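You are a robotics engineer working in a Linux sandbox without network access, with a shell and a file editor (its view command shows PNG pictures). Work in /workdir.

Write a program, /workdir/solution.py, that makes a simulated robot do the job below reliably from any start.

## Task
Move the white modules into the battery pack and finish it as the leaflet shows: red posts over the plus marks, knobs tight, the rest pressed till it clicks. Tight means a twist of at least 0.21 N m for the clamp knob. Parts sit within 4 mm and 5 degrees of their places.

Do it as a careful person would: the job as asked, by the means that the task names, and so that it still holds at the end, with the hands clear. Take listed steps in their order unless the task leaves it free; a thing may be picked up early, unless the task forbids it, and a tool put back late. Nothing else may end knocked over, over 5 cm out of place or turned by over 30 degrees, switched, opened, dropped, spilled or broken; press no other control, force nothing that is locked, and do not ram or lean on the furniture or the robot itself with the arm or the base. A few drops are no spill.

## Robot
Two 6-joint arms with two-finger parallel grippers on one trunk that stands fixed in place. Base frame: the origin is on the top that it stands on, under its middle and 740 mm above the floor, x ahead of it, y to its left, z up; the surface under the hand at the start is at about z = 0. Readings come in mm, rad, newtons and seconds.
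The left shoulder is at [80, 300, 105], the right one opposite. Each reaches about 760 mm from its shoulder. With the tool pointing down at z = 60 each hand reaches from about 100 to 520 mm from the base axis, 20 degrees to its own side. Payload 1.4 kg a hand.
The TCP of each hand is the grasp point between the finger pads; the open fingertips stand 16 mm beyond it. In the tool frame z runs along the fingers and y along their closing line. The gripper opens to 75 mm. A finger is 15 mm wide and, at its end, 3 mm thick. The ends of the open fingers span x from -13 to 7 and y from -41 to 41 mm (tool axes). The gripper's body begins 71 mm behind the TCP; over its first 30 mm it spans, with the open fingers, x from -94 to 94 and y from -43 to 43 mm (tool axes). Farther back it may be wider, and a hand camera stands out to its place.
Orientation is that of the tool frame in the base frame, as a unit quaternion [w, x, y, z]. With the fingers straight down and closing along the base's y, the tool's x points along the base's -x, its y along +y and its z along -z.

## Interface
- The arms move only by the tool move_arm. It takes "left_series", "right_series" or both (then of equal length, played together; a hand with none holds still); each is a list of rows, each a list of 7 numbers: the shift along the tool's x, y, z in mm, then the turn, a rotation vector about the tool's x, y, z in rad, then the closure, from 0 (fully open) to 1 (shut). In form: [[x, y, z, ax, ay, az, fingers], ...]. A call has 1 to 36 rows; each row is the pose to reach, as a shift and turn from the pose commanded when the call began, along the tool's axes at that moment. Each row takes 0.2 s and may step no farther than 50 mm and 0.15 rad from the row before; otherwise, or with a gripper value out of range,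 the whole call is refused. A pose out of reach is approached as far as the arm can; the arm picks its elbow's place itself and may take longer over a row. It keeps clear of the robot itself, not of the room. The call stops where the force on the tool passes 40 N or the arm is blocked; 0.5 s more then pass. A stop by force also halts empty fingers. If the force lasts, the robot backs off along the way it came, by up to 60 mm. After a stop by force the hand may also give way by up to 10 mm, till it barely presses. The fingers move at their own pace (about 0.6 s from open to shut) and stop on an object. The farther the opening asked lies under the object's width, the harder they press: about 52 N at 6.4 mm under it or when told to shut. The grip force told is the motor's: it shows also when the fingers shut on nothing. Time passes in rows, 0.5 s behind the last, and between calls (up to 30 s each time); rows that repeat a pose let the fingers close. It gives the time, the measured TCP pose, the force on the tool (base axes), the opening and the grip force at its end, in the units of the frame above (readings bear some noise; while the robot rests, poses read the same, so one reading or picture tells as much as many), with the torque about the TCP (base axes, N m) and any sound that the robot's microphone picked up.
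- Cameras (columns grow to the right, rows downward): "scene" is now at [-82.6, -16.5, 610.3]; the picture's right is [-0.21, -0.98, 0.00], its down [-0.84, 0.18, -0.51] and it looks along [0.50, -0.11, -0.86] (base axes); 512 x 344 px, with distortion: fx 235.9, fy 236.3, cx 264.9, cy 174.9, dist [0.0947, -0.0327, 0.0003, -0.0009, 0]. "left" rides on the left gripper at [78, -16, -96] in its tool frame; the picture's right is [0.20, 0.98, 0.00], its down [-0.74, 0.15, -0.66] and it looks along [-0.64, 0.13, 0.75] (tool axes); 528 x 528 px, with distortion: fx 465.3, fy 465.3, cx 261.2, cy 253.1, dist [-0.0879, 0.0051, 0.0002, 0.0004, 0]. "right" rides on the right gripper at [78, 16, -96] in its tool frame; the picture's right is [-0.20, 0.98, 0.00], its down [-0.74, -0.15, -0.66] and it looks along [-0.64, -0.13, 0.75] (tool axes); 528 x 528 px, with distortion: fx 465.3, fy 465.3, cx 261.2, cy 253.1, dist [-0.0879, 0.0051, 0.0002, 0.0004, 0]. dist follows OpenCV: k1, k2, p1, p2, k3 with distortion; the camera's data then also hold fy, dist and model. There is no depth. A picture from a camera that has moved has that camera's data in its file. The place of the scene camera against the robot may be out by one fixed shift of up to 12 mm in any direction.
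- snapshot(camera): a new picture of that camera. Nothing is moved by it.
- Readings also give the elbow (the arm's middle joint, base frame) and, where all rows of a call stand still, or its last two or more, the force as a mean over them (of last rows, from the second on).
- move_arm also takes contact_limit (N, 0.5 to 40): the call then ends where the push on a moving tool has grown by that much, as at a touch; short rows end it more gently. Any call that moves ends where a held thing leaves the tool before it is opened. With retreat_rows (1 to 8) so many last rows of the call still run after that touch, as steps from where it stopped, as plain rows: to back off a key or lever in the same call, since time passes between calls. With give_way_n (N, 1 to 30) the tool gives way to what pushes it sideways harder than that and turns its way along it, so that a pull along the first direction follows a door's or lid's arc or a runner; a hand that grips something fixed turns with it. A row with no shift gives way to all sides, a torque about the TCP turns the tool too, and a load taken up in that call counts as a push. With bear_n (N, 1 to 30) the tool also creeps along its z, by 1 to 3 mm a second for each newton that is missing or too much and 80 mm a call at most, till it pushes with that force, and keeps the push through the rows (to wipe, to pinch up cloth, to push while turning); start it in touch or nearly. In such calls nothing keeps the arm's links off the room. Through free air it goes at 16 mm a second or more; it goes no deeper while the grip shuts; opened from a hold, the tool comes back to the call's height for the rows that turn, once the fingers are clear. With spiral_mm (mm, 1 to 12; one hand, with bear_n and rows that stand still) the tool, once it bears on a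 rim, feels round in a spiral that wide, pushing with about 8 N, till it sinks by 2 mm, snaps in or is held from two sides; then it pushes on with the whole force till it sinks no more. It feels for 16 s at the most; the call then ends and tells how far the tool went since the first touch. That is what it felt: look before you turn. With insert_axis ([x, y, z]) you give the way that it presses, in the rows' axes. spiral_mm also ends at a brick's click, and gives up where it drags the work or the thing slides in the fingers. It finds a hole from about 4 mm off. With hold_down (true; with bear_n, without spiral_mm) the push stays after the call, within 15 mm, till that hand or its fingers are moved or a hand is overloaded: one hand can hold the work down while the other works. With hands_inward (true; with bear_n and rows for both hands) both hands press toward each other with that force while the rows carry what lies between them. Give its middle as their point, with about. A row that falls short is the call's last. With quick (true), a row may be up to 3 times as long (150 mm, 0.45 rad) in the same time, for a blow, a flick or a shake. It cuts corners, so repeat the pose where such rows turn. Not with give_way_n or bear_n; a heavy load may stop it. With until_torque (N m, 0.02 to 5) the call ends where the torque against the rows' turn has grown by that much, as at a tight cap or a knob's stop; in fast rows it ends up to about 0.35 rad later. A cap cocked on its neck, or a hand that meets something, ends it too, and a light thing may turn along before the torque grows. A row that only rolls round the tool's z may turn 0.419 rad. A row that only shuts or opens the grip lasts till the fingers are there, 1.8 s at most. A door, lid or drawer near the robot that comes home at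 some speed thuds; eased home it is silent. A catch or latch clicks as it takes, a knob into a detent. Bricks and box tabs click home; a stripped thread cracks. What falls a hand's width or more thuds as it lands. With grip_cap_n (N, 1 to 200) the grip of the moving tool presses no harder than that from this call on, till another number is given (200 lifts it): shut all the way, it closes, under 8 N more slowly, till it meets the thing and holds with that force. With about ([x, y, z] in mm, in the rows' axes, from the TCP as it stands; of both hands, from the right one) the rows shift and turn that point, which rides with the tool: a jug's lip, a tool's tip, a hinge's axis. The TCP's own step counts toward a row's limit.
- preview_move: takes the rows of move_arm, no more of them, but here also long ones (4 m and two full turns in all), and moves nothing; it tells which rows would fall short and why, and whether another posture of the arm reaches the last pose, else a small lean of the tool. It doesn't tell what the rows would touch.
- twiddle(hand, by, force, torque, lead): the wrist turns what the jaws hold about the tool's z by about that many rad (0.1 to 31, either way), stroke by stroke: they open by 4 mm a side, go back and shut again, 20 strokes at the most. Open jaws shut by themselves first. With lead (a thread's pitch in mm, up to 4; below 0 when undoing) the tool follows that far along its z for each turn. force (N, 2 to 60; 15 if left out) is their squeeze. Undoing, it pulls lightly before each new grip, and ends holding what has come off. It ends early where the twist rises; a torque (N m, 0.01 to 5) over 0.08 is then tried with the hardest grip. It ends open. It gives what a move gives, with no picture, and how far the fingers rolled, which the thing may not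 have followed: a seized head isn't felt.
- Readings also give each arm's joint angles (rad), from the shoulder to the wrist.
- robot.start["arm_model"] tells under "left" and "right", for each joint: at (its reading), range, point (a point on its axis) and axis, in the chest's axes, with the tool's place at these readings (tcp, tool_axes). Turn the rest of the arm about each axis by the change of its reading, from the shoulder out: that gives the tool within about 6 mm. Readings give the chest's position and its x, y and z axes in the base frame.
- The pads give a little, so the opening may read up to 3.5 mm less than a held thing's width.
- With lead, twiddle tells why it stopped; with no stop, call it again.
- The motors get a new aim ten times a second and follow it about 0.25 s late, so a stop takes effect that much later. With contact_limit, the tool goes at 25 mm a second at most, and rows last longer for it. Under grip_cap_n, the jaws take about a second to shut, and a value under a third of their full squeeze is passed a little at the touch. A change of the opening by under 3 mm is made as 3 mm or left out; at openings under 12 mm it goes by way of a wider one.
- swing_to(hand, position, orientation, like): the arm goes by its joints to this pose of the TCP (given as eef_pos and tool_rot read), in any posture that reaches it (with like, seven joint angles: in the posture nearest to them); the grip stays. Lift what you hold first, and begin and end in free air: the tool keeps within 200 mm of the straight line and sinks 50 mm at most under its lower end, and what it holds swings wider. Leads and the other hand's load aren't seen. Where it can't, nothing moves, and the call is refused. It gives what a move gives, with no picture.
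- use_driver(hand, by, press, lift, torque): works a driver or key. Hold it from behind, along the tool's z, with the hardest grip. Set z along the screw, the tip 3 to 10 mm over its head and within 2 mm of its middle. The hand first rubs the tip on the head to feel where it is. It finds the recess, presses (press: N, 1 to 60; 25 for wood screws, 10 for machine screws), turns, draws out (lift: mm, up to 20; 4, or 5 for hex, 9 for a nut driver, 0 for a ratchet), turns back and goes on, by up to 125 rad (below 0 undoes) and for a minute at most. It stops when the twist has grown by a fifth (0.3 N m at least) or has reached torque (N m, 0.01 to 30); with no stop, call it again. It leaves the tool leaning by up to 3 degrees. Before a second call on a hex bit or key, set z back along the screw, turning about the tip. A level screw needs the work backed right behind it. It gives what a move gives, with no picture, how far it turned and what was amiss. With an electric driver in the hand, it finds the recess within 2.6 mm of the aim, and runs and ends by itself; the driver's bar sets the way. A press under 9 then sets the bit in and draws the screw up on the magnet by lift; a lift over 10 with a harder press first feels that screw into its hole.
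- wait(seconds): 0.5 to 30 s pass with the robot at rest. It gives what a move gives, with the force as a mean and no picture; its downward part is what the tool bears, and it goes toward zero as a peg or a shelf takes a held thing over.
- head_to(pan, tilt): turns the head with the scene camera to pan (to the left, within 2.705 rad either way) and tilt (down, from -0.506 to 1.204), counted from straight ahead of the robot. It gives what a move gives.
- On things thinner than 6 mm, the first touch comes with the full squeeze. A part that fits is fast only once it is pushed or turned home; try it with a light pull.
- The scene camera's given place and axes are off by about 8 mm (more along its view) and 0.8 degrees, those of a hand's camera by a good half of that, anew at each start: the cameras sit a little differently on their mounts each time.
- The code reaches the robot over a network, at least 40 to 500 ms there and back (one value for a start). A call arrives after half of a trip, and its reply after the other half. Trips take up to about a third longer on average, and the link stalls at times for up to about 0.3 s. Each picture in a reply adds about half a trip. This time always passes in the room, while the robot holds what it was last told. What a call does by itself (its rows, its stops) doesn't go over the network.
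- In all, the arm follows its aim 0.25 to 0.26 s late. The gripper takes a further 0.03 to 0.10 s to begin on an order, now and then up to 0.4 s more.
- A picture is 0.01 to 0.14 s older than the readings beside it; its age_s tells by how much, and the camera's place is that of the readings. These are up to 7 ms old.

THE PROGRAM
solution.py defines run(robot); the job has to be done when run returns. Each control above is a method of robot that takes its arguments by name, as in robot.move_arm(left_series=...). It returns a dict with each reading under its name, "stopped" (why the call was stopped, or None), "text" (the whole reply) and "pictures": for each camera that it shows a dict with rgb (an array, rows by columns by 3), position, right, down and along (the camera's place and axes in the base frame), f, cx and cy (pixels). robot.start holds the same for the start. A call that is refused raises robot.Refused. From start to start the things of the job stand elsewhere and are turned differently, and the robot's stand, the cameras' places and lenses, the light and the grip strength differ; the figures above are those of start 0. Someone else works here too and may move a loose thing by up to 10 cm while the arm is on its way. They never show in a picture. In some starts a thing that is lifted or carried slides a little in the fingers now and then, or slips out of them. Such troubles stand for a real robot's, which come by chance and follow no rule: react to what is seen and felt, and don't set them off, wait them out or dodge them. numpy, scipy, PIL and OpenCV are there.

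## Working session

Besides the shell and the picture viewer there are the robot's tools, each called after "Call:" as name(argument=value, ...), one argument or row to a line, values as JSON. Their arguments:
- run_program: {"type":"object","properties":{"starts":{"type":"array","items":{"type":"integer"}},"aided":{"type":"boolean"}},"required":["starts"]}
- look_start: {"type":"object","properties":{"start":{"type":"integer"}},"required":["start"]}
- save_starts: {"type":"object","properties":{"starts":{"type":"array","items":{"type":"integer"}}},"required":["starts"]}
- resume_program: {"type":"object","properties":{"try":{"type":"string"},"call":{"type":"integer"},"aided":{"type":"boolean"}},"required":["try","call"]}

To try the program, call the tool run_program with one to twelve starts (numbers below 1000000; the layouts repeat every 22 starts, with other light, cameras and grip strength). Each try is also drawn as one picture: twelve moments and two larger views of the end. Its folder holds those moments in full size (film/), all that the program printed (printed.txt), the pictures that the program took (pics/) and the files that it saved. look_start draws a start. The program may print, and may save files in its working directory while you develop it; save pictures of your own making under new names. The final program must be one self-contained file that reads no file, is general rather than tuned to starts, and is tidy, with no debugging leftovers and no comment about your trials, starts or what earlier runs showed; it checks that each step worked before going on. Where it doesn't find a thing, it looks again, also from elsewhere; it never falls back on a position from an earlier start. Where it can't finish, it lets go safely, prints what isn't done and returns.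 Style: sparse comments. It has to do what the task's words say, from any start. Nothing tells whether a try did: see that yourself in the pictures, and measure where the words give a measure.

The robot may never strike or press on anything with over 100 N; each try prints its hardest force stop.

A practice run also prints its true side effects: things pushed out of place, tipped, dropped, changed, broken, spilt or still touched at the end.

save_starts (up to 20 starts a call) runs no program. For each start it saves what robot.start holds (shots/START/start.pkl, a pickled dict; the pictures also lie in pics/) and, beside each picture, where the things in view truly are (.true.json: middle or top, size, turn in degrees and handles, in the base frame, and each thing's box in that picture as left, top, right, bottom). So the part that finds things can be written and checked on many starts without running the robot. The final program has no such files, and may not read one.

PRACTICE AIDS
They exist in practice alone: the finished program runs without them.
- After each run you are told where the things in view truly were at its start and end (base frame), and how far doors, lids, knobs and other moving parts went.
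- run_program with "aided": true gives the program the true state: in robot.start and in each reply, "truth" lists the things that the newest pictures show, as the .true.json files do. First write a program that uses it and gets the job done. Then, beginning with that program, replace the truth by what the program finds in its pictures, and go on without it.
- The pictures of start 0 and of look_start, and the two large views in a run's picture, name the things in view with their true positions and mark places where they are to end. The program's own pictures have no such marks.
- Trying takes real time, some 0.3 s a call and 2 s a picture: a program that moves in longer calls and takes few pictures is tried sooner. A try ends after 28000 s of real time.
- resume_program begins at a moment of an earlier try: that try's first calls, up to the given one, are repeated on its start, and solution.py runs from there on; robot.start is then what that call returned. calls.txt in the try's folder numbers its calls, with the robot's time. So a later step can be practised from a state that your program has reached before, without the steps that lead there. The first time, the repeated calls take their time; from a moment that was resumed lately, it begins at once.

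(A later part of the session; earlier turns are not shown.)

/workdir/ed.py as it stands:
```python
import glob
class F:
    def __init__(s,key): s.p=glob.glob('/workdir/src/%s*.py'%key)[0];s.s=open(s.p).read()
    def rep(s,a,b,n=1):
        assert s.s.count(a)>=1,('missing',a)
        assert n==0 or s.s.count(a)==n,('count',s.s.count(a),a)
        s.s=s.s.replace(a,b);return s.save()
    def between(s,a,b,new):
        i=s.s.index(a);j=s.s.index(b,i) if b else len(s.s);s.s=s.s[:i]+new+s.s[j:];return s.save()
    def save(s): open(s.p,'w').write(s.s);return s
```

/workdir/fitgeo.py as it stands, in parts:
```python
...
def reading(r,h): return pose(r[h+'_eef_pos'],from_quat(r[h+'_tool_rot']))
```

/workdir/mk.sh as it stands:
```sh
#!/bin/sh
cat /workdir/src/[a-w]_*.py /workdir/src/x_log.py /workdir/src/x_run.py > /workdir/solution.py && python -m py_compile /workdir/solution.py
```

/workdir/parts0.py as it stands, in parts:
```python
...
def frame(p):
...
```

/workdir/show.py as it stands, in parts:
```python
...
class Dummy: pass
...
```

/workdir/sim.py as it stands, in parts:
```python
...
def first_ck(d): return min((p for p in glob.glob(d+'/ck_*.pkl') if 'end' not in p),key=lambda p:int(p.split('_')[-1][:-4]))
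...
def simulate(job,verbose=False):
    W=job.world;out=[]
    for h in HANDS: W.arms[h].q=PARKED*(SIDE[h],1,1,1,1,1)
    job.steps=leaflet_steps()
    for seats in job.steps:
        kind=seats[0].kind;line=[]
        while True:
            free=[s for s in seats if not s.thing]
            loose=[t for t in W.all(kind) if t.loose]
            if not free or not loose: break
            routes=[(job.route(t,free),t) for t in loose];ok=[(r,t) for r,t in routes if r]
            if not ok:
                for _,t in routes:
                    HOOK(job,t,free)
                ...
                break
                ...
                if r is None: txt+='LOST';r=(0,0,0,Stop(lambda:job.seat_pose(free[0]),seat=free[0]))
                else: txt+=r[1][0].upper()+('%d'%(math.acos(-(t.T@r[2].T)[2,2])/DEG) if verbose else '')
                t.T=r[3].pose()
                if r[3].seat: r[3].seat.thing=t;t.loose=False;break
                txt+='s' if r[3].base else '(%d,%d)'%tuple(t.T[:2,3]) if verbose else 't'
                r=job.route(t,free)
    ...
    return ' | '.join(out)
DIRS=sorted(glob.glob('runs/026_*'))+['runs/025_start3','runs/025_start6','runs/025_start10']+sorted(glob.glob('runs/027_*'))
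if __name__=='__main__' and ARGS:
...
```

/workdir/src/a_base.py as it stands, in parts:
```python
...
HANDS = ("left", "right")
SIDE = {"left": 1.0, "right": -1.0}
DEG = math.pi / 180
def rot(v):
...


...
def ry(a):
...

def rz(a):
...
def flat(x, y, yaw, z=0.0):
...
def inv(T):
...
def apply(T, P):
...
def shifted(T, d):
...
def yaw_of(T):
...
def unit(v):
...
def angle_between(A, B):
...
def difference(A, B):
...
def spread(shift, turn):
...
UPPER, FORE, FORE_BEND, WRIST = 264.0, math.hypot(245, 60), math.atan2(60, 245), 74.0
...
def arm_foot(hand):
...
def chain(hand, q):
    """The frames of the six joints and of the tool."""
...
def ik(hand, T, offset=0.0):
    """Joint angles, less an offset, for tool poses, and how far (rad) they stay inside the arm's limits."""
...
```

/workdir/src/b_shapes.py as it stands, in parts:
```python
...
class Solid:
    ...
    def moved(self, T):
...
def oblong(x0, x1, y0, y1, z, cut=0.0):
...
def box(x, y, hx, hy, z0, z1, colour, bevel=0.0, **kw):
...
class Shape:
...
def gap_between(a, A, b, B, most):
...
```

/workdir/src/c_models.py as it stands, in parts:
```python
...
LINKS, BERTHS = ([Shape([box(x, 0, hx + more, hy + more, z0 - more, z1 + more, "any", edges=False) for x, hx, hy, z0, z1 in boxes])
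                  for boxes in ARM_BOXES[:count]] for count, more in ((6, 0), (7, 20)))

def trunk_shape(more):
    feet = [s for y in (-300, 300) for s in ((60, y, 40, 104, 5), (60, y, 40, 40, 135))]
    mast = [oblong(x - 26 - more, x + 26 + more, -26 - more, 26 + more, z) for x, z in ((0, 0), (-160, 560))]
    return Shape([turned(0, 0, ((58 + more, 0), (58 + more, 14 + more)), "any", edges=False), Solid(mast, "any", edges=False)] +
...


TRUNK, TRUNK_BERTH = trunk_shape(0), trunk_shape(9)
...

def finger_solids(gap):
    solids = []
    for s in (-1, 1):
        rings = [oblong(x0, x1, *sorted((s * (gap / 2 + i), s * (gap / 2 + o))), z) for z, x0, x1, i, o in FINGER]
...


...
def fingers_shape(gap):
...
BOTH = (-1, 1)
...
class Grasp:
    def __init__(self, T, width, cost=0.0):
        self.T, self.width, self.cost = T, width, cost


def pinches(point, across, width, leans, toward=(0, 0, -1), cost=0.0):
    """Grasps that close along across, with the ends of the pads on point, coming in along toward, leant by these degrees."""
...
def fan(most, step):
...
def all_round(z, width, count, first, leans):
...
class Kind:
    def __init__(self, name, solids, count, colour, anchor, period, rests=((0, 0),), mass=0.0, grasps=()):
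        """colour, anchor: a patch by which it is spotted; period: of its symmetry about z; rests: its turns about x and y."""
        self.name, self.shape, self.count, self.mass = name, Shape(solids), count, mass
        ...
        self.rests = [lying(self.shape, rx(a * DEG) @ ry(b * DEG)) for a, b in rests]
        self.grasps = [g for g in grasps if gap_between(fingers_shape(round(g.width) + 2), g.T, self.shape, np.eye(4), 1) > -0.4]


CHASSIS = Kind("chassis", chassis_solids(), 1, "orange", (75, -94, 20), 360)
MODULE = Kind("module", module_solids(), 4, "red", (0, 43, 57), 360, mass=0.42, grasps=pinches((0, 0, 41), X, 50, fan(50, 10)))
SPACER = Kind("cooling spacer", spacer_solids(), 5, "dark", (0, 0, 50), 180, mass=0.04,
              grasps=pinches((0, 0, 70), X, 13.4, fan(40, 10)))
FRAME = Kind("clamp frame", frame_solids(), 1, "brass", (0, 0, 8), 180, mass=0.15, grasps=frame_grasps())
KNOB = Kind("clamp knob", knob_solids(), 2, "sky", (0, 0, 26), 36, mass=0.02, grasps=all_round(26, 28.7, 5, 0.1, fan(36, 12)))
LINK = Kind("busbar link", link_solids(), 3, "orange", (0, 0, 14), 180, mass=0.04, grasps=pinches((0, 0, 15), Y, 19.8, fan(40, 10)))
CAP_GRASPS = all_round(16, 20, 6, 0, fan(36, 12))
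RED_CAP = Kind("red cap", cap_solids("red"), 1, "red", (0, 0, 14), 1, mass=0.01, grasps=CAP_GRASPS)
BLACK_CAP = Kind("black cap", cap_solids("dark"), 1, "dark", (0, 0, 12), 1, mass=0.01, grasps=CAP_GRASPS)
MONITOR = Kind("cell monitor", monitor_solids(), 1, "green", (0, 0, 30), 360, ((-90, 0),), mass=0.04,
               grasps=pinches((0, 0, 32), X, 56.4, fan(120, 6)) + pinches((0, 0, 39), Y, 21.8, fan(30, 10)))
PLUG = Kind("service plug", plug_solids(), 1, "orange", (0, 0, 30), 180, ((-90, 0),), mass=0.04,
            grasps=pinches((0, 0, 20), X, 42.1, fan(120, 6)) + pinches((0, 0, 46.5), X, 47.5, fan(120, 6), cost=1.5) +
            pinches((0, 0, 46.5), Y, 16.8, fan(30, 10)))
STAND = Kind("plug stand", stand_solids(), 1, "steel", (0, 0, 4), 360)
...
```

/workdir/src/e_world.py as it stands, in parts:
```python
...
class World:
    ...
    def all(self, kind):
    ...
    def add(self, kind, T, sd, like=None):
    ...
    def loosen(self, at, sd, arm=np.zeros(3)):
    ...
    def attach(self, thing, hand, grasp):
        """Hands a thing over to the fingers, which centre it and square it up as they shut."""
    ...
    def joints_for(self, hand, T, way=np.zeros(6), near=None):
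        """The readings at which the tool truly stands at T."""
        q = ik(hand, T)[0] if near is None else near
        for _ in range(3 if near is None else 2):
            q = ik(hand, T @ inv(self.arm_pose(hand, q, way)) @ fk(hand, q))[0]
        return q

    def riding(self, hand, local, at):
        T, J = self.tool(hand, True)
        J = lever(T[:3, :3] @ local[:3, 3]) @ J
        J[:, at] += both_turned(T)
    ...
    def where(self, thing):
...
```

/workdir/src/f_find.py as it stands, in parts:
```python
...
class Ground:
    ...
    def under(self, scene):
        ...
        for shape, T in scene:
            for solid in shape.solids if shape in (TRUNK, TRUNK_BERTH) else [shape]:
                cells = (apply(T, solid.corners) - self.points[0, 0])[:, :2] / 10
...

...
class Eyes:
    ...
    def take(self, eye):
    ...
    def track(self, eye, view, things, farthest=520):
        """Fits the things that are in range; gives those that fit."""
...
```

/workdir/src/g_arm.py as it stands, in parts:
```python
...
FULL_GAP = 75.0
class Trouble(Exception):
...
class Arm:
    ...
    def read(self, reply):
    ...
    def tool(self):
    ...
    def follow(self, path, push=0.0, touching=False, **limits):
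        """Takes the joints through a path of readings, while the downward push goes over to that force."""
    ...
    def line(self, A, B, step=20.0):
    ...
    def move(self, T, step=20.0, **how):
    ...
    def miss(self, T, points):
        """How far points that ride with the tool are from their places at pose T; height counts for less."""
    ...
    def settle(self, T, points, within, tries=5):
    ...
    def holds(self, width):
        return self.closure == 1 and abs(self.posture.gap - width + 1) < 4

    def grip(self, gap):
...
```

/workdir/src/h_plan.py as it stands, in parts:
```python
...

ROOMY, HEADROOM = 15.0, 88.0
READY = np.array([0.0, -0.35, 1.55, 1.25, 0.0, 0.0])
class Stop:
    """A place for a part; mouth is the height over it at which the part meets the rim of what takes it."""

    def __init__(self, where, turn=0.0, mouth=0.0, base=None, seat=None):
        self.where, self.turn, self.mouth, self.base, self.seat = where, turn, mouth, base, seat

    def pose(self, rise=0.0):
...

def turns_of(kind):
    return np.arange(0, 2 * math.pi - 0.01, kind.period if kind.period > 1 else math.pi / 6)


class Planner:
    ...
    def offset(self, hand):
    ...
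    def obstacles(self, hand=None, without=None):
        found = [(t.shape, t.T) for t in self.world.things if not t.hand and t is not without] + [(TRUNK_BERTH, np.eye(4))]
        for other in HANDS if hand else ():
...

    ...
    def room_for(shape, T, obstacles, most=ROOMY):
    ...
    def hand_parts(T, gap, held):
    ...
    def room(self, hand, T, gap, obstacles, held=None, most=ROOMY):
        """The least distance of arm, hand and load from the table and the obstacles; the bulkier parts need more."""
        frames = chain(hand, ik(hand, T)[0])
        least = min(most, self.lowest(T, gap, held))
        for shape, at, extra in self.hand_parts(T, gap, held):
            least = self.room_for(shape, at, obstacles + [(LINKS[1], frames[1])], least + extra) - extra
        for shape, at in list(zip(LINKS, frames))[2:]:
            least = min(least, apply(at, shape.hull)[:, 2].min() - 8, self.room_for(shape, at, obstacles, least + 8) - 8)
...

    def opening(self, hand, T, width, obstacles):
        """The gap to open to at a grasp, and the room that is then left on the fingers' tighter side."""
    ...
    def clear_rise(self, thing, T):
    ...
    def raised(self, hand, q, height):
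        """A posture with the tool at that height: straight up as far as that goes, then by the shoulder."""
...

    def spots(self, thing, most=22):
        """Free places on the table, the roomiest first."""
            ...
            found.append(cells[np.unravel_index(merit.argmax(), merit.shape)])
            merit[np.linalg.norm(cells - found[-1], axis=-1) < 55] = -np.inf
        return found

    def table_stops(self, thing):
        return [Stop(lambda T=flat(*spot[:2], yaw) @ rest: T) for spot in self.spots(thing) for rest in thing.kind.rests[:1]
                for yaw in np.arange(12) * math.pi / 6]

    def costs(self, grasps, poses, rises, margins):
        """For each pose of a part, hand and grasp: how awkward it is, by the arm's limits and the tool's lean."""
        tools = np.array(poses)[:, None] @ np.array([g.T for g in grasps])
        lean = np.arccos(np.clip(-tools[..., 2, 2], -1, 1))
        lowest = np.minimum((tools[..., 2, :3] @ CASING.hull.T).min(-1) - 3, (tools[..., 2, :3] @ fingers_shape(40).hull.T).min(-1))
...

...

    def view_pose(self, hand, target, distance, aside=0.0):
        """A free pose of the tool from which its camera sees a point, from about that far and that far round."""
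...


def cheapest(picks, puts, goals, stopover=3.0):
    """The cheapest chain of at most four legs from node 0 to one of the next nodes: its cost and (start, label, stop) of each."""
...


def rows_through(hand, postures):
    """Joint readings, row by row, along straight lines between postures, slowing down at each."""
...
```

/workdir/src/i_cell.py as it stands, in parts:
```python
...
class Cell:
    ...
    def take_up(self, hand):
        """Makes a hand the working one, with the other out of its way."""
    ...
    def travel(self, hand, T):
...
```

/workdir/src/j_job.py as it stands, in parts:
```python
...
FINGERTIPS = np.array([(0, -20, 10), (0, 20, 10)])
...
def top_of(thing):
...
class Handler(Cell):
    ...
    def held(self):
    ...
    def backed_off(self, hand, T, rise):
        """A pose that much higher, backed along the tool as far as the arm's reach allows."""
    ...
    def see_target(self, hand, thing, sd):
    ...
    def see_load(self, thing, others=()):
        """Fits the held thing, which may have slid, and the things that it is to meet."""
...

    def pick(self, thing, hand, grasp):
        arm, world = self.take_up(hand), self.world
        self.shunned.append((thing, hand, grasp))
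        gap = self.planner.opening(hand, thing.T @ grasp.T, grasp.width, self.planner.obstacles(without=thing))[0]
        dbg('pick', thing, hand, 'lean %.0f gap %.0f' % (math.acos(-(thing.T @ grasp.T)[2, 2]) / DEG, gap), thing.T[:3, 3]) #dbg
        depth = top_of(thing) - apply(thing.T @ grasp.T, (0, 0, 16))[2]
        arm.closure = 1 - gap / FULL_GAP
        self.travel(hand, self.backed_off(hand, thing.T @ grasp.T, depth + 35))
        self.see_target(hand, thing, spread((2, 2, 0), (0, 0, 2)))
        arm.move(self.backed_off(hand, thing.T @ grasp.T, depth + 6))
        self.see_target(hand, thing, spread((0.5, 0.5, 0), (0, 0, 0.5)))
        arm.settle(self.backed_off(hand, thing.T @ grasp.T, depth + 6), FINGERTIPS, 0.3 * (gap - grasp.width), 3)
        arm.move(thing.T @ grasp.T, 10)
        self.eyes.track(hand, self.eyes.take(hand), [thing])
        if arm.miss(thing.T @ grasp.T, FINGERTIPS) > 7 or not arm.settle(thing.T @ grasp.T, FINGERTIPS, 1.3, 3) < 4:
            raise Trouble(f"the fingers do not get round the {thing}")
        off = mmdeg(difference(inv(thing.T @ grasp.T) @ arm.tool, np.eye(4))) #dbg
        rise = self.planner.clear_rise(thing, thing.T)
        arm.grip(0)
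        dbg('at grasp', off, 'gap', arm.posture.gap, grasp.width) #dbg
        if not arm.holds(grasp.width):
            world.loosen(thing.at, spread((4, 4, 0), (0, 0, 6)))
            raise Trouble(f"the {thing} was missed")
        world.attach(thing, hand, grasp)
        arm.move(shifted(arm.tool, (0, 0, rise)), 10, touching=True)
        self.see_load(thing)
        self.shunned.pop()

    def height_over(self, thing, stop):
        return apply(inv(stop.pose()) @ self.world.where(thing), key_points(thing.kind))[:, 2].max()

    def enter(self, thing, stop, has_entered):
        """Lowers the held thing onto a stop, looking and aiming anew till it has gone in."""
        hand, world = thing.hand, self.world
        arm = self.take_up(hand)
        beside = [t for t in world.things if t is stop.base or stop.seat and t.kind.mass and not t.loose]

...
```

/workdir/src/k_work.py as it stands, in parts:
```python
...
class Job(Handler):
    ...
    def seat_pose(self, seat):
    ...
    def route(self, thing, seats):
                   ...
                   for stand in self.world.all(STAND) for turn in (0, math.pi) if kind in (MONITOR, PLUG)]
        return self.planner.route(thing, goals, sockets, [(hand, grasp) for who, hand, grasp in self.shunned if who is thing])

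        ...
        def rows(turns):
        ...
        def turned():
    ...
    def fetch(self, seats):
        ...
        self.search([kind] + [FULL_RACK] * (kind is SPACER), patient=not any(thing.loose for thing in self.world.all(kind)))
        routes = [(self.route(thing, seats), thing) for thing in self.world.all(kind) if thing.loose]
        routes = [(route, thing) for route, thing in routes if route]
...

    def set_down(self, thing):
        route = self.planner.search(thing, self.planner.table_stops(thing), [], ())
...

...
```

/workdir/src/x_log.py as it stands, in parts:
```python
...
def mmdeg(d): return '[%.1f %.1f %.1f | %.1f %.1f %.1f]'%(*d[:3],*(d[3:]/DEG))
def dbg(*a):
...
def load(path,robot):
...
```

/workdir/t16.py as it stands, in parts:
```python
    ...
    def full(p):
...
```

```bash
cd /workdir && export OMP_NUM_THREADS=1 OPENBLAS_NUM_THREADS=1; cat > e1.py <<'E'
from ed import F
c=F('c')
c.between('''

def trunk_shape(more):''','''

def finger_solids''','''TRUNK = Shape([turned(0, 0, ((58, 0), (58, 14)), "any", edges=False), box(0, 0, 36, 36, 0, 40, "any", edges=False),
               Solid([oblong(x - 26, x + 26, -26, 26, z) for x, z in ((0, 0), (-160, 560))], "any", edges=False)] +
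              [box(60, y, 40, hy, 0, z, "any", edges=False) for y in (-300, 300) for hy, z in ((104, 5), (40, 60))])
CASING = Shape([box(-42, 0, 54, 54, -110, -68, "any"), box(35, 0, 30, 25, -135, -105, "any"),
                box(0, 0, 22, 40, -26, 2, "any").moved(pose((78, 0, -96), ry(-0.71)))])

# The room that the robot itself keeps clear: balls about the hand (centre, radius), and rods (ends, radius).
FINGER_BALLS = np.array([(3, 8, 12, 6), (-26, 9, -40, 16)], float)
HAND_BALLS = np.array([(x, s * y, z, r) for x, y, z, r in ((-9, 43, -52, 26), (-70, 42, -60, 28)) for s in (-1, 1)] +
                      [(-44, 0, -95, 38), (-45, 0, -135, 36), (-50, 0, -176, 43), (88, -19, -109, 17), (72, -14, -111, 18)], float)
FIXED_RODS = [((32, 0, 33), (-248, 0, 557), 23), ((0, 0, 0), (-160, 0, 560), 26), ((-14, 0, -39), (1, 0, 29), 51)] + \\
    [((64, y - 83, 35), (64, y + 83, 35), 35) for y in (-300, 300)]
SHOULDER_RODS = [((-3, 0, -7), (-3, 0, 37), 46), ((0, 0, 0), (0, 0, UPPER), 31)]
''')
c.rep('''    def __init__(self, T, width, cost=0.0):
        self.T, self.width, self.cost = T, width, cost
''','''    """A pose of the tool in a part's frame. With a skew, the fingers come at entry and turn the part as they shut."""

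    def __init__(self, T, width, cost=0.0, skew=0.0, up=(0, 0, 1)):
        self.T, self.width, self.cost = T, width, cost
        pads = pose(apply(T, (0, 0, 10)))
        self.entry = pads @ pose(R=rot(skew * np.array(up))) @ inv(pads) @ T
        self.span = width / math.cos(skew) + 25 * abs(math.tan(skew))
''')
c.rep('''rests=((0, 0),), mass=0.0, grasps=()):
        """colour, anchor: a patch by which it is spotted; period: of its symmetry about z; rests: its turns about x and y."""''',
'''rests=((0, 0),), mass=0.0, grasps=(), makeshifts=()):
        """colour, anchor: a patch by which it is spotted; period: of its symmetry about z; rests: its turns about x and y;
        makeshifts: grasps that only serve to bring it to a better place on the table."""''')
c.between('''        self.grasps = [g for g in grasps if''','''

CHASSIS =''','''        self.grasps, self.makeshifts = (
            [g for g in group if gap_between(fingers_shape(round(g.width) + 2), g.T, self.shape, np.eye(4), 1) > -0.4]
            for group in (grasps, makeshifts))
''')
c.rep('''grasps=pinches((0, 0, 41), X, 50, fan(50, 10)))''','''grasps=pinches((0, 0, 41), X, 50, fan(50, 10)),
              makeshifts=[g for y in fan(40, 20) for g in pinches((0, y, 43), X, 50, fan(60, 10), cost=abs(y) / 30)])''')
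c.rep('''grasps=pinches((0, 0, 70), X, 13.4, fan(40, 10)))''','''grasps=pinches((0, 0, 70), X, 13.4, fan(40, 10)), makeshifts=pinches((0, 0, 70), X, 13.4, (-60, -50, 50, 60)))''')
c.rep('''grasps=all_round(26, 28.7, 5, 0.1, fan(36, 12)))''','''grasps=all_round(26, 28.7, 5, 0.1, fan(36, 12)),
            makeshifts=all_round(25, 28.7, 5, 0.1, (-54, -45, 45, 54)))''')
c.rep('''grasps=pinches((0, 0, 15), Y, 19.8, fan(40, 10)))''','''grasps=pinches((0, 0, 15), Y, 19.8, fan(40, 10)),
            makeshifts=[g for x in fan(32, 16) for g in pinches((x, 0, 14), Y, 19.8, fan(50, 10), cost=abs(x) / 40)])''')
c.rep('''CAP_GRASPS = all_round(16, 20, 6, 0, fan(36, 12))''','''CAP_GRASPS = dict(mass=0.01, grasps=all_round(16, 20, 6, 0, fan(36, 12)), makeshifts=all_round(15, 20, 6, 0, (-52, -44, 44, 52)))''')
c.rep("mass=0.01, grasps=CAP_GRASPS)","**CAP_GRASPS)",2)
c.rep('''pinches((0, 0, 39), Y, 21.8, fan(30, 10)))''','''pinches((0, 0, 39), Y, 21.8, fan(30, 10)),
               makeshifts=[g for z in (20, 41) for g in pinches((0, -4, z), X, 56.4, fan(50, 10), Y, 0.5)] +
               [g for x in fan(12, 12) for g in pinches((x, -1, 24.6), Z, 49.2, fan(50, 10), Y, 1.0)])''')
c.rep('''            pinches((0, 0, 46.5), Y, 16.8, fan(30, 10)))''','''            pinches((0, 0, 46.5), Y, 16.8, fan(30, 10)), makeshifts=pinches((0, -2, 26.8), Z, 53.7, fan(50, 10), Y, 1.0))''')
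F('f').rep("if shape in (TRUNK, TRUNK_BERTH) else","if shape is TRUNK else")
F('k').rep("TRUNK_BERTH","TRUNK")
F('g').rep("abs(self.posture.gap - width + 1) < 4","-5 < self.posture.gap - width < 4.5")
h=F('h')
h.rep("TRUNK_BERTH","TRUNK")
h.rep('''def turns_of(kind):''','''def berth(hand, tools, q, gaps):
    """How far the hand, at these poses, stays outside the room that the robot keeps clear about itself."""
    fingers = np.vstack([FINGER_BALLS * (1, s, 1, 1) for s in BOTH])
    balls = np.vstack([fingers, HAND_BALLS * (1, SIDE[hand], 1, 1)])
    P = np.einsum("nij,kj->nki", tools[:, :3, :3], balls[:, :3]) + tools[:, None, :3, 3]
    P[:, :4] += np.sign(fingers[:, 1:2]) * (np.reshape(gaps, (-1, 1)) / 2 * tools[:, :3, 1])[:, None]
    shoulder = Rotation.from_euler("ZY", q[:, :2]).as_matrix()
    origin = arm_foot(hand) + np.column_stack([20 * np.cos(q[:, 0]), 20 * np.sin(q[:, 0]), np.full(len(q), 105)])
    least = np.full(len(q), np.inf)
    for points, rods in ((P, FIXED_RODS), ((P - origin[:, None]) @ shoulder, SHOULDER_RODS)):
        for a, b, radius in rods:
            along = np.subtract(b, a)
            off = points - a - np.clip((points - a) @ along / (along @ along), 0, 1)[..., None] * along
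            least = np.minimum(least, (np.linalg.norm(off, axis=-1) - balls[:, 3]).min(1) - radius)
    return least


def turns_of(kind):''')
h.rep('''        frames = chain(hand, ik(hand, T)[0])
        least = min(most, self.lowest(T, gap, held))
        for shape, at, extra in self.hand_parts(T, gap, held):
            least = self.room_for(shape, at, obstacles + [(LINKS[1], frames[1])], least + extra) - extra
''','''        q = ik(hand, T)[0]
        frames = chain(hand, q)
        least = min(most, self.lowest(T, gap, held), berth(hand, T[None], q[None], gap)[0] - 3)
        for shape, at, extra in self.hand_parts(T, gap, held):
            least = self.room_for(shape, at, obstacles, least + extra) - extra
        if held:
            least = self.room_for(held.shape, T @ held.T, list(zip(LINKS, frames))[:2], least)
''')
h.between('''    def costs(self, grasps''','''    def view_pose(''','''    def costs(self, tools, grasps, rises, margins):
        """For each pose of a part, hand and grasp: how awkward it is, by the arm's limits and the tool's lean."""
        lean = np.arccos(np.clip(-tools[..., 2, 2], -1, 1))
        lowest = np.minimum((tools[..., 2, :3] @ CASING.hull.T).min(-1) - 3, (tools[..., 2, :3] @ fingers_shape(40).hull.T).min(-1))
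        base = np.where((lean < 1.12) & (lowest + tools[..., 2, 3] > 0.5), 1.5 * lean ** 2 + [g.cost for g in grasps], np.inf)
        above = tools.copy()
        above[..., 2, 3] += np.array(rises)[:, None]
        gaps, costs = np.broadcast_to([g.span + 10 for g in grasps], lean.shape), []
        for hand in HANDS:
            q, margin = ik(hand, tools, self.offset(hand))
            margin = np.minimum(margin, self.margin(hand, above) + 0.02)
            cost = np.where(margin > margins, base + 30 * np.maximum(0.3 - margin, 0) ** 2 + 60 * np.maximum(0.085 - margin, 0), np.inf)
            near = np.isfinite(cost) & (tools[..., 0, 3] < 330)
            if near.any():
                clear = berth(hand, tools[near], q[near], gaps[near])
                cost[near] += np.where(clear > 4, np.maximum(22 - clear, 0) ** 2 / 90, np.inf)
            costs.append(cost)
        return np.stack(costs, 1)

    def makeshifts(self, thing, shunned, most=30):
        """Grasps off the middle or askew by which a part that lies badly can be taken at all."""
        grasps = [Grasp(g.T, g.width, g.cost + 1 + (skew / 0.2) ** 2, skew, thing.T[2, :3])
                  for g in thing.kind.grasps + thing.kind.makeshifts for skew in fan(0.42, 0.14)]
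        cost = self.costs(np.array([[thing.T @ g.entry for g in grasps]]), grasps, [12], LEAST_MARGIN)[0] + aversion(grasps, shunned)
        obstacles, found = self.obstacles(without=thing), []
        for k in np.argsort(cost, axis=None)[:min(np.isfinite(cost).sum(), 400)]:
            hand, grasp = HANDS[k // len(grasps)], grasps[k % len(grasps)]
            if len(found) < most and self.opening(hand, thing.T @ grasp.entry, grasp.span, obstacles)[1] > 0.8:
                found.append(grasp)
        return found

    def route(self, thing, goals, stopovers=(), shunned=()):
        """The cheapest way to one of the goals: its cost, and hand, grasp and stop of its first leg; None if there is none."""
        best = self.search(thing, goals, [], shunned)
        if best is None or best[0] > 4:
            stopovers = list(stopovers) + self.table_stops(thing)
            best = self.search(thing, goals, stopovers, shunned)
            if not thing.hand and (best is None or best[0] > 6):
                best = self.search(thing, goals, stopovers, shunned, self.makeshifts(thing, shunned)) or best
        return best

    def search(self, thing, goals, stopovers, shunned, makeshifts=()):
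        plain, ends = len(thing.kind.grasps), slice(1, 1 + len(goals))
        grasps = thing.kind.grasps + ([Grasp(inv(thing.T), thing.width)] if thing.hand else list(makeshifts))
        stops = [None] + goals + stopovers
        poses = [self.world.where(thing)] + [stop.pose() for stop in stops[1:]]
        tools = np.array(poses)[:, None] @ np.array([g.T for g in grasps])
        tools[0] = poses[0] @ np.array([g.entry for g in grasps])
        rises = [12] + [self.clear_rise(thing, goals[0].pose())] * len(goals) + [25 + stop.mouth for stop in stopovers]
        margins = np.full(tools.shape[:2], 0.085)
        margins[0] = margins[:, plain:] = LEAST_MARGIN
        puts = self.costs(tools, grasps, rises, margins)
        puts[0] += aversion(grasps, shunned)
        if thing.kind is KNOB:
            for k, hand in enumerate(HANDS):
                puts[ends, k] += 25 * (1 + tools[ends, :, 2, 2]).clip(0) ** 0.5 + (ik(hand, tools[ends])[0][..., 5] + 1.6).clip(0)
        picks = puts.copy()
        picks[1:, :, plain:] = np.inf
        if thing.hand:
            puts[ends, :, -1] += 5 * thing.setbacks ** 2
            picks[0] = np.inf
            picks[0, HANDS.index(thing.hand), -1] = 0
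        else:
            puts[[bool(stop and stop.base) for stop in stops], :, plain:] = np.inf
        picks, puts = picks.reshape(len(stops), -1), puts.reshape(len(stops), -1)
        obstacles, checked = self.obstacles(without=thing), {(0, picks[0].argmin())} if thing.hand else set()
        for _ in range(900):
            total, legs = cheapest(picks, puts, len(goals))
            if not np.isfinite(total):
                return None
            touched = {(node, label) for start, label, stop in legs for node in (start, stop)}
            if checked.issuperset(touched):
                _, label, stop = legs[0]
                return total, HANDS[label // len(grasps)], grasps[label % len(grasps)], stops[stop]
            for node, label in touched - checked:
                checked.add((node, label))
                hand, k = HANDS[label // len(grasps)], label % len(grasps)
                room = self.opening(hand, tools[node, k], grasps[k].width if node else grasps[k].span, obstacles)[1]
                more = 0.15 * max(6 - room, 0) if room > (-0.5 if thing.hand and k == plain else 0.8) else np.inf
                if node > len(goals) and not stops[node].base:
                    more += 2 * (room < 3)
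                    if self.room_for(thing.shape, poses[node], obstacles) < 12:
                        puts[node] = np.inf
                picks[node, label] += more
                puts[node, label] += more
        return None

''')
h.rep('''ROOMY, HEADROOM = 15.0, 88.0''','''ROOMY, HEADROOM, LEAST_MARGIN = 15.0, 88.0, 0.04''')
h.rep('''def cheapest(''','''def aversion(grasps, shunned):
    """For each hand and grasp: a cost for being like those that have failed."""
    return np.array([[sum(2.5 * math.exp(-angle_between(failed.entry, g.entry) / 0.3) for by, failed in shunned if by == hand)
                      for g in grasps] for hand in HANDS])


def cheapest(''')
j=F('j')
j.between('''    def pick(self''','''    def height_over(''','''    def pick(self, thing, hand, grasp):
        arm, world = self.take_up(hand), self.world

        def tool_at(rise=0.0):
            return self.backed_off(hand, thing.T @ grasp.entry, rise)

        self.shunned.append((thing, hand, grasp))
        gap = self.planner.opening(hand, tool_at(), grasp.span, self.planner.obstacles(without=thing))[0]
        dbg('pick', thing, hand, 'lean %.0f gap %.0f' % (math.acos(-tool_at()[2, 2]) / DEG, gap), thing.T[:3, 3], '' if grasp in thing.kind.grasps else 'MAKESHIFT %s %.0f' % (apply(grasp.T, (0, 0, 10)), angle_between(grasp.T, grasp.entry) / DEG)) #dbg
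        depth = top_of(thing) - apply(tool_at(), (0, 0, 16))[2]
        arm.closure = 1 - gap / FULL_GAP
        self.travel(hand, tool_at(depth + 35))
        self.see_target(hand, thing, spread((2, 2, 0), (0, 0, 2)))
        arm.move(tool_at(depth + 6))
        self.see_target(hand, thing, spread((0.5, 0.5, 0), (0, 0, 0.5)))
        arm.settle(tool_at(depth + 6), FINGERTIPS, 0.3 * (gap - grasp.span), 3)
        arm.move(tool_at(), 10)
        self.eyes.track(hand, self.eyes.take(hand), [thing])
        if arm.miss(tool_at(), FINGERTIPS) > 7 or not arm.settle(tool_at(), FINGERTIPS, 1.3, 3) < 4:
            raise Trouble(f"the fingers do not get round the {thing}")
        off = mmdeg(difference(inv(tool_at()) @ arm.tool, np.eye(4))) #dbg
        rise = self.planner.clear_rise(thing, thing.T)
        arm.grip(0)
        dbg('at grasp', off, 'gap', arm.posture.gap, grasp.width) #dbg
        if not arm.holds(grasp.width):
            world.loosen(thing.at, spread((4, 4, 0), (0, 0, 6)))
            raise Trouble(f"the {thing} was missed")
        world.attach(thing, hand, grasp)
        if grasp not in thing.kind.grasps:
            world.loosen(thing.at, spread((2, 0.5, 2), (3, 4, 3)), thing.T[:3, 3])
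            thing.setbacks, rise = 1, rise + 15
        arm.move(self.backed_off(hand, arm.tool, rise, upright=thing.kind is SPACER or rise > 25), 10, touching=True)
        self.see_load(thing)
        self.shunned.pop()

''')
E
python e1.py; sed -n '/def backed_off/,/return max/p' src/j_job.py
```

```text
    def backed_off(self, hand, T, rise):
        """A pose that much higher, backed along the tool as far as the arm's reach allows."""
        back = -T[:3, 2] / max(-T[2, 2], 0.7)
        options = [shifted(T, rise * (s * back + (1 - s) * Z)) for s in (1, 0.5, 0, 1.5)]
        return max(options, key=lambda option: min(self.planner.margin(hand, option), 0.12))
```

```bash
cd /workdir && export OMP_NUM_THREADS=1 OPENBLAS_NUM_THREADS=1; cat > e1.py <<'E'
from ed import F
j=F('j')
j.rep('''        arm.move(self.backed_off(hand, arm.tool, rise, upright=thing.kind is SPACER or rise > 25), 10, touching=True)
''','''        self.lift(hand, rise)
''')
j.rep('''    def see_target(''','''    def lift(self, hand, rise):
        arm = self.arms[hand]
        if self.planner.margin(hand, shifted(arm.tool, (0, 0, rise))) > 0.02:
            arm.move(shifted(arm.tool, (0, 0, rise)), 10, touching=True)
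        else:
            arm.follow(rows_through(hand, [arm.posture.q, self.planner.raised(hand, arm.posture.q, arm.reading[2, 3] + rise + 6)]),
                       touching=True)

    def see_target(''')
j.between('''                if lowest < 115:''',None,'''                if lowest < 115:
                    self.lift(hand, 125 - lowest)
''')
E
python e1.py; ./mk.sh; sed -i "s/+sorted(glob.glob('runs\/027_\*'))//" sim.py; sed -i "s/else: txt+=r\[1\]\[0\].upper()+/else: txt+=('' if r[2] in kind.grasps else '*')+r[1][0].upper()+/" sim.py;  python sim.py 0 > s0.txt 2>&1 & python sim.py 1 > s1.txt 2>&1; wait; cat s0.txt s1.txt
```

```text
22 missing ['black cap'] modu 0R 0L 3LtR 6LtR | spac 0R 0R 0R 0R 1R | fram 1R | knob 1R 1R | link 1R 1R 4R | cap 0R | cap  | moni NONE(235,312,-112) | plug 9LtLsL 6s
24 missing [] modu 0L 0L 3LtL 3L | spac 1L 2L 2L 4RtL 4RtL | fram 1L | knob 1L 4RtL | link 0L 1L 4RtL | cap 2R | cap 3RtL | moni 11LtLsL | plug 7LtR 12s
27 missing [] modu 0L 0L 0L 2L | spac 0R 0R 0R 1R 2R | fram 1L | knob 0R 4RtL | link 1R 4RtR 5RtL | cap 2R | cap 0R | moni 6LsL | plug 5LtL 2s
33 missing ['busbar link'] modu 0L 1L 4L 10*LtL | spac 1R 2R 2L 3R 3RtL | fram 1L | knob 1L 8*RtR | link 1L 1L | cap 1R | cap 0L | moni 10LtL | plug 5LtR 5s
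36 missing [] modu 0L 0L 0L NONE(637,544,-1) | spac 0L 1L 1L 3L 3RtL | fram 1L | knob 1L 4RtL | link 0L 0L 2L | cap 0L | cap 4RtL | moni 15*LtLsL | plug 8LtR 6s
41 missing [] modu 0L 0L 0L 11*LtL | spac 0L 0L 1L 4RtL 4RtL | fram 1L | knob 4L 4RtL | link 1L 1L 4RtL | cap 1R | cap 0L | moni NONE(191,570,11) | plug 15*LtL 4s
6 missing ['busbar link'] modu 0L 0L 1L 4LtL | spac 1R 1R 2L 3RtL 3RtL | fram 1L | knob 0R 3RtL | link 1R 2R | cap 0L | cap 0L | moni NONE(163,603,-160) | plug 12LtLsL 4s
23 missing ['plug stand'] modu 0R 0R 3LtR 9*LtR | spac 0R 0R 0R 1R 1R | fram 1R | knob 1R 6R | link 1R 1R 1R | cap 0R | cap 0R | moni 2L | plug 11LtR 7s
26 missing [] modu 0L 0L 1L 4LtR | spac 0R 0R 0R 1R 1R | fram 1R | knob 1R 4RtL | link 0R 0R 1R | cap 1R | cap 0R | moni 6LsL | plug 6LsL 2s
30 missing [] modu 0L 0L 1L 2L | spac 0R 0R 0R 1R 1R | fram 1R | knob 0R 5RtL | link 0R 1R 5RtR | cap 0R | cap 0R | moni 8RtR | plug 7LtL 12s
34 missing [] modu 0R 1R 2R 3LtR | spac 0R 0R 0R 1R 1R | fram 1R | knob 1R 1R | link 0R 0R 0R | cap 0R | cap 1R | moni 11LtL | plug NONE(465,76,-27) 8s
38 missing [] modu 0L 0L 1L NONE(621,602,-158) | spac 1R 2L 2R 3L 3RtL | fram 1L | knob 3RtL 4R | link 0L 2R 3RtL | cap 0R | cap 3RtL | moni 9LtR | plug 6LtR 8s
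3 missing [] modu 0L 0L 3LtL 3LtR | spac 0R 0R 1R 3RtL 3RtL | fram 1L | knob 0L 2R | link 1R 1R 4RtL | cap 1R | cap 1R | moni 12*LtR | plug 6LtL 9s
10 missing ['busbar link', 'clamp knob'] modu 0L 0L 0L 2L | spac 0R 0R 0R 0R 1R | fram 1L | knob 4RtR | link 0R 1R | cap 1R | cap 0R | moni 7LsL | plug 10LtLsL 4s
```

```bash
cd /workdir && export OMP_NUM_THREADS=1 OPENBLAS_NUM_THREADS=1; cat > t32.py <<'E'
import sys;A=sys.argv[1:];sys.argv=['x']
exec(open('sim.py').read())
def at(job,t,T0,name,G):
    P=job.planner;obs=P.obstacles(without=t);rows=[]
    for h in HANDS:
        for g in G:
            T=T0@g.entry;m=P.margin(h,T);lean=math.acos(-T[2,2])
            if m>-0.05 and lean<1.2: rows.append((round(float(m),2),round(float(P.margin(h,shifted(T,(0,0,30)))),2),round(float(P.opening(h,T,g.span,obs)[1]),1),int(lean/DEG),h[0],int(g.width),int(math.acos(-g.T[2,2])/DEG)))
    rows.sort(key=lambda r:-min(r[0],0.1)*30-min(r[2],3))
    good=[r for r in rows if r[0]>0.085 and r[1]>0.065 and r[2]>0.8]
    print('   ',name,T0[:2,3].round(),len(rows),'good',sorted({r[4]+'%d/%d'%r[5:] for r in good}),rows[:3] if not good else '')
def HOOK(job,t,free):
    print(' ',t);G=t.kind.grasps
    if t.kind is MODULE: G=[Grasp(g.T,g.width,0,s) for g in t.kind.makeshifts for s in fan(0.42,0.14)]
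    at(job,t,t.T,'pick',G)
    if t.kind is MODULE: return
    at(job,t,job.seat_pose(free[0]),'seat',G)
    for s in job.world.all(STAND):
        for turn in (0,math.pi): at(job,t,s.T@flat(44 if t.kind is PLUG else -44,0,turn,6.7),'stand %d'%(yaw_of(s.T)/DEG),G)
    print('   spots',[tuple(map(int,p[:2])) for p in job.planner.spots(t)])
for d in DIRS:
    if d.split('start')[-1] in A: print(d[-7:]);simulate(load(first_ck(d),Dummy()))
E
python t32.py 22 41 6 34 36 38 2>&1 | sed 's/np.float64//g'
```

```text
start22
  cell monitor
    pick [236. 313.] 15 good ['l56/101', 'l56/107', 'l56/119', 'l56/53', 'l56/59', 'l56/65', 'l56/71', 'l56/77', 'l56/83', 'l56/89', 'l56/95'] 
    seat [ 372. -219.] 30 good ['r21/0', 'r21/19', 'r21/29', 'r21/9', 'r56/0', 'r56/11', 'r56/17', 'r56/5'] 
    stand 0 [319. 286.] 50 good ['l21/0', 'l21/19', 'l21/29', 'l21/9', 'l56/0', 'l56/11', 'l56/17', 'l56/23', 'l56/29', 'l56/35', 'l56/41', 'l56/47', 'l56/5', 'l56/53', 'r56/53'] 
    stand 0 [319. 286.] 50 good ['l21/0', 'l21/19', 'l21/29', 'l21/9', 'l56/0', 'l56/11', 'l56/17', 'l56/23', 'l56/29', 'l56/35', 'l56/41', 'l56/47', 'l56/5', 'l56/53', 'r56/53'] 
   spots [(120, 100), (420, 110), (180, 120), (240, 120), (300, 130), (360, 130), (450, 60), (100, -110), (210, 170), (400, 170), (120, -50), (190, 230), (120, 40), (270, 180), (330, 180), (500, 30), (190, 290), (530, 240), (200, 360), (530, 360), (420, 0), (460, 190)]
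start34
  service plug
    pick [466.  77.] 40 good ['l42/101', 'l42/107', 'l42/113', 'l42/119', 'l42/77', 'l42/83', 'l42/89', 'l42/95'] 
    seat [ 255. -344.] 33 good ['r16/0', 'r16/19', 'r16/29', 'r16/9', 'r47/0', 'r47/11', 'r47/17', 'r47/5'] 
    stand 0 [393. 187.] 57 good ['l16/0', 'l16/19', 'l16/29', 'l16/9', 'l42/35', 'l42/41', 'l42/47', 'l47/0', 'l47/11', 'l47/17', 'l47/23', 'l47/29', 'l47/35', 'l47/41', 'l47/47', 'l47/5', 'l47/53', 'l47/59', 'r47/41', 'r47/47', 'r47/53', 'r47/59'] 
    stand 0 [393. 187.] 57 good ['l16/0', 'l16/19', 'l16/29', 'l16/9', 'l42/35', 'l42/41', 'l42/47', 'l47/0', 'l47/11', 'l47/17', 'l47/23', 'l47/29', 'l47/35', 'l47/41', 'l47/47', 'l47/5', 'l47/53', 'l47/59', 'r47/41', 'r47/47', 'r47/53', 'r47/59'] 
   spots [(160, 0), (430, 0), (220, 10), (280, 10), (340, 10), (490, 20), (390, 40), (150, 60), (250, 60), (310, 60), (450, 60), (530, 60), (130, -80), (200, 90), (470, -40), (120, 110), (520, 120), (170, 140), (530, 180), (80, -120), (520, 240), (360, 90)]
start36
  module
    pick [638. 544.] 16 good [] [(0.2, 0.15, -21.8, 59, 'l', 50, 59), (0.22, 0.18, -27.8, 59, 'l', 50, 59), (0.03, -0.16, -28.2, 49, 'l', 50, 49)]
start38
  module
    pick [622. 602.] 0 good [] []
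start41
  cell monitor
    pick [191. 571.] 10 good ['l56/101', 'l56/107', 'l56/113', 'l56/119', 'l56/77', 'l56/83', 'l56/89', 'l56/95'] 
    seat [158. 306.] 31 good [] [(0.24, 0.1, -6.9, 17, 'l', 56, 17), (0.2, 0.07, -10.0, 23, 'l', 56, 23), (0.27, 0.13, -15.7, 11, 'l', 56, 11)]
    stand -16 [143. 743.] 24 good ['l21/19', 'l21/29', 'l21/9', 'l56/11', 'l56/17', 'l56/23', 'l56/29', 'l56/35', 'l56/41', 'l56/47', 'l56/5', 'l56/53'] 
    stand -16 [143. 743.] 24 good ['l21/19', 'l21/29', 'l21/9', 'l56/11', 'l56/17', 'l56/23', 'l56/29', 'l56/35', 'l56/41', 'l56/47', 'l56/5', 'l56/53'] 
   spots [(150, -40), (210, -40), (520, -40), (180, -90), (120, -100), (510, -100), (220, -130), (500, -160), (190, -180), (250, -80), (530, -210), (260, -10), (230, -220), (480, -240), (270, -260), (430, -270), (530, -270), (330, -280), (480, 0), (230, -300), (480, -300), (380, -310)]
_start6
  cell monitor
    pick [164. 603.] 25 good ['l56/101', 'l56/107', 'l56/113', 'l56/71', 'l56/77', 'l56/83', 'l56/89', 'l56/95'] 
    seat [322.  56.] 55 good ['l21/0', 'l21/19', 'l21/29', 'l21/9', 'l56/0', 'l56/11', 'l56/17', 'l56/5', 'r21/19', 'r21/29', 'r21/9', 'r56/11', 'r56/17', 'r56/5'] 
    stand 0 [301. 592.] 23 good ['l21/0', 'l21/19', 'l21/29', 'l21/9', 'l56/0', 'l56/11', 'l56/17', 'l56/23', 'l56/29', 'l56/35', 'l56/41', 'l56/47', 'l56/5', 'l56/53'] 
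    stand 0 [301. 592.] 23 good ['l21/0', 'l21/19', 'l21/29', 'l21/9', 'l56/0', 'l56/11', 'l56/17', 'l56/23', 'l56/29', 'l56/35', 'l56/41', 'l56/47', 'l56/5', 'l56/53'] 
   spots [(290, -140), (250, -180), (300, -210), (210, -230), (80, 120), (260, -260), (210, -290), (310, -290), (260, -320), (230, -120), (100, -70), (520, -20), (530, -340), (210, -350), (310, -350), (410, 350), (370, -360), (470, -360), (120, 0), (260, -380), (460, 380), (330, -100)]
```

```bash
cd /workdir && export OMP_NUM_THREADS=1 OPENBLAS_NUM_THREADS=1; cat > e1.py <<'E'
from ed import F
c=F('c')
c.rep('''skew=0.0, up=(0, 0, 1)):''','''skew=0.0, axis=(0, 0, 1), overlap=25.0):''')
c.rep("np.array(up)","np.array(axis)")
c.rep("+ 25 * abs(math.tan(skew))","+ overlap * abs(math.tan(skew))")
c.rep('''360, ((-90, 0),), mass=0.04,''','''360, ((-90, 0), (90, 0), (0, 0)), mass=0.04,''')
c.rep('''180, ((-90, 0),), mass=0.04,''','''180, ((-90, 0), (0, 0)), mass=0.04,''')
c.rep('''pinches((0, 0, 39), Y, 21.8, fan(30, 10)),''','''pinches((0, 0, 41), Y, 21.8, fan(50, 10)),''')
c.rep('''pinches((0, 0, 46.5), Y, 16.8, fan(30, 10)),''','''pinches((0, 0, 46.5), Y, 16.8, fan(50, 10)),''')
h=F('h')
h.rep('''base=None, seat=None):
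        self.where, self.turn, self.mouth, self.base, self.seat = where, turn, mouth, base, seat''','''base=None, seat=None, cost=0.0):
        self.where, self.turn, self.mouth, self.base, self.seat, self.cost = where, turn, mouth, base, seat, cost''')
h.rep("def spots(self, thing, most=22):","def spots(self, thing, most=32):")
h.rep("axis=-1) < 55] = -np.inf","axis=-1) < 65] = -np.inf")
h.between('''    def table_stops(''','''    def costs(''','''    def table_stops(self, thing):
        """Places on the table, with the part lying as it is laid out or, less safely, standing on its foot."""
        rests = thing.kind.rests
        ways = [(rests[0], 0.0)] + [(rests[-1], 2.5)] * (thing.kind in (MONITOR, PLUG))
        return [Stop(lambda T=flat(*spot[:2], yaw) @ rest: T, cost=cost) for spot in self.spots(thing) for rest, cost in ways
                for yaw in np.arange(12) * math.pi / 6]

''')
h.rep('''        picks[1:, :, plain:] = np.inf
''','''        picks[1:, :, plain:] = np.inf
        puts[1:] += np.array([stop.cost for stop in stops[1:]])[:, None, None]
''')
h.rep('''    def route(self''','''    def drag(self, thing, shunned):
        """Hand, grasp over its far edge and shift by which a part that is out of reach can be drawn nearer, if there are any."""
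        up, obstacles = thing.T[2, :3], self.obstacles(without=thing)
        grasps = [Grasp(shifted(g.T, -up * abs(tilt) * g.width / 7), g.width, g.cost + (tilt / 0.25) ** 2, tilt, np.cross(g.T[:3, 1], up), 12)
                  for g in thing.kind.makeshifts if g.T[:3, 2] @ up < -0.75 for tilt in fan(0.6, 0.1)]
        cost = self.costs(np.array([[thing.T @ g.entry for g in grasps]]), grasps, [12], LEAST_MARGIN)[0] + aversion(grasps, shunned)
        for k in np.argsort(cost, axis=None)[:min(np.isfinite(cost).sum(), 300)]:
            hand, grasp = HANDS[k // len(grasps)], grasps[k % len(grasps)]
            T, inward = thing.T @ grasp.entry, unit((arm_foot(hand) - thing.T[:3, 3]) * (1, 1, 0))
            if self.opening(hand, T, grasp.span, obstacles)[1] > 0.8:
                shifts = [np.zeros(3)]
                for turn in (0, 0.4, -0.4, 0.8, -0.8):
                    for shift in np.arange(10, 121, 10)[:, None] * (rz(turn) @ inward):
                        if self.room_for(thing.shape, shifted(thing.T, shift), obstacles) < min(10, self.room_for(thing.shape, thing.T, obstacles)) or \\
                                self.margin(hand, shifted(T, shift)) < LEAST_MARGIN or self.room(hand, shifted(T, shift), grasp.span + 7, obstacles) < 0.8:
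                            break
                        shifts.append(shift)
                shift = max(shifts, key=lambda shift: shift @ inward)
                if shift @ inward > 25:
                    return hand, grasp, shift
        return None

    def route(self''')
j=F('j')
j.rep('''    def pick(self, thing, hand, grasp):
        arm, world = self.take_up(hand), self.world
''','''    def take_hold(self, thing, hand, grasp):
        arm = self.take_up(hand)
''')
j.between('''        rise = self.planner.clear_rise(thing, thing.T)
        arm.grip(0)''','''        if not arm.holds(grasp.width):''','''        arm.grip(0)
        dbg('at grasp', off, 'gap', arm.posture.gap, grasp.width) #dbg

    def draw_nearer(self, thing, hand, grasp, shift):
        arm = self.arms[hand]
        self.take_hold(thing, hand, grasp)
        before = arm.tool
        arm.move(shifted(before, shift), 8, touching=True)
        arm.grip(min(grasp.span + 14, FULL_GAP))
        thing.T = shifted(thing.T, (arm.tool - before)[:3, 3] * (1, 1, 0))
        arm.move(shifted(arm.tool, 55 * -arm.tool[:3, 2]), 10, touching=True)
        self.see_target(hand, thing, spread((12, 12, 0), (0, 0, 12)))

    def pick(self, thing, hand, grasp):
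        arm, world, rise = self.arms[hand], self.world, self.planner.clear_rise(thing, thing.T)
        self.take_hold(thing, hand, grasp)
''')
k=F('k')
k.rep("[(hand, grasp) for who, hand, grasp in self.shunned if who is thing])","self.failed_grasps(thing))")
j.rep('''    def backed_off(''','''    def failed_grasps(self, thing):
        return [(hand, grasp) for who, hand, grasp in self.shunned if who is thing]

    def backed_off(''')
k.between('''        routes = [(self.route(thing, seats), thing) for''','''    def set_down(''','''        loose = [thing for thing in self.world.all(kind) if thing.loose]
        routes = [(route, thing) for thing in loose for route in [self.route(thing, seats)] if route]
        if routes:
            (_, hand, grasp, _), thing = min(routes, key=lambda option: option[0][0])
            dbg('costs', [round(r[0], 1) for r, t in routes]) #dbg
            return self.pick(thing, hand, grasp)
        for thing in loose:
            drag = self.planner.drag(thing, self.failed_grasps(thing))
            if drag:
                return self.draw_nearer(thing, *drag)
        raise Trouble(f"no {kind.name} was found within reach")

''')
s=open('sim.py').read()
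s=s.replace("            if not ok:\n","""            if not ok and len(line)<8 and (dr:=job.planner.drag(loose[0],[])):
                line.append('drag%d/%d'%(angle_between(dr[1].T,dr[1].entry)/DEG,np.linalg.norm(dr[2])));loose[0].T=shifted(loose[0].T,dr[2]);continue
            if not ok:
""").replace("else 't'","else 'u' if r[3].cost else 't'")
open('sim.py','w').write(s)
E
python e1.py; ./mk.sh; python sim.py 0 > s0.txt 2>&1 & python sim.py 1 > s1.txt 2>&1; wait; cat s0.txt s1.txt | sed 's/| spac.*| link/| link/'
```

```text
22 missing ['black cap'] modu 0R 0L 3LtR 6LtR | link 1R 1R 4R | cap 0R | cap  | moni 8LuR | plug 9LtLsL 10s
24 missing [] modu 0L 0L 3LtL 3L | link 0L 1L 4RtL | cap 2R | cap 3RtL | moni 8LuL | plug 7LtR 11s
27 missing [] modu 0L 0L 0L 2L | link 1R 4RtR 5RtL | cap 2R | cap 0R | moni 6LsL | plug 5LtL 3s
33 missing ['busbar link'] modu 0L 1L 4L 10*LtL | link 1L 1L | cap 1R | cap 0L | moni 10LtL | plug 5LtR 9s
36 missing [] modu 0L 0L 0L drag34/59 12*LtL | link 0L 0L 2L | cap 0L | cap 4RtL | moni 11*LuL | plug 8LtR 9s
41 missing [] modu 0L 0L 0L 11*LtL | link 1L 1L 4RtL | cap 1R | cap 0L | moni drag0/119 drag0/119 NONE(25,425,11) | plug 15*LtR 9s
6 missing ['busbar link'] modu 0L 0L 1L 4LtL | link 1R 2R | cap 0L | cap 0L | moni 14LtLuL | plug 12LtLuL 18s
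23 missing ['plug stand'] modu 0R 0R 3LtR 9*LtR | link 1R 1R 1R | cap 0R | cap 0R | moni 2L | plug 11LtR 9s
26 missing [] modu 0L 0L 1L 4LtR | link 0R 0R 1R | cap 1R | cap 0R | moni 6LsL | plug 6LsL 3s
30 missing [] modu 0L 0L 1L 2L | link 0R 1R 5RtR | cap 0R | cap 0R | moni 8RtR | plug 7LtL 16s
34 missing [] modu 0R 1R 2R 3LtR | link 0R 0R 0R | cap 0R | cap 1R | moni 11LtL | plug 13LtLuR 20s
38 missing [] modu 0L 0L 1L drag34/119 9*LtL | link 0L 2R 3RtL | cap 0R | cap 3RtL | moni 8LuL | plug 6LtR 9s
3 missing [] modu 0L 0L 3LtL 3LtR | link 1R 1R 4RtL | cap 1R | cap 1R | moni 12*LtR | plug 6LtL 11s
10 missing ['busbar link', 'clamp knob'] modu 0L 0L 0L 2L | link 0R 1R | cap 1R | cap 0R | moni 7LsL | plug 10LtLsL 5s
```

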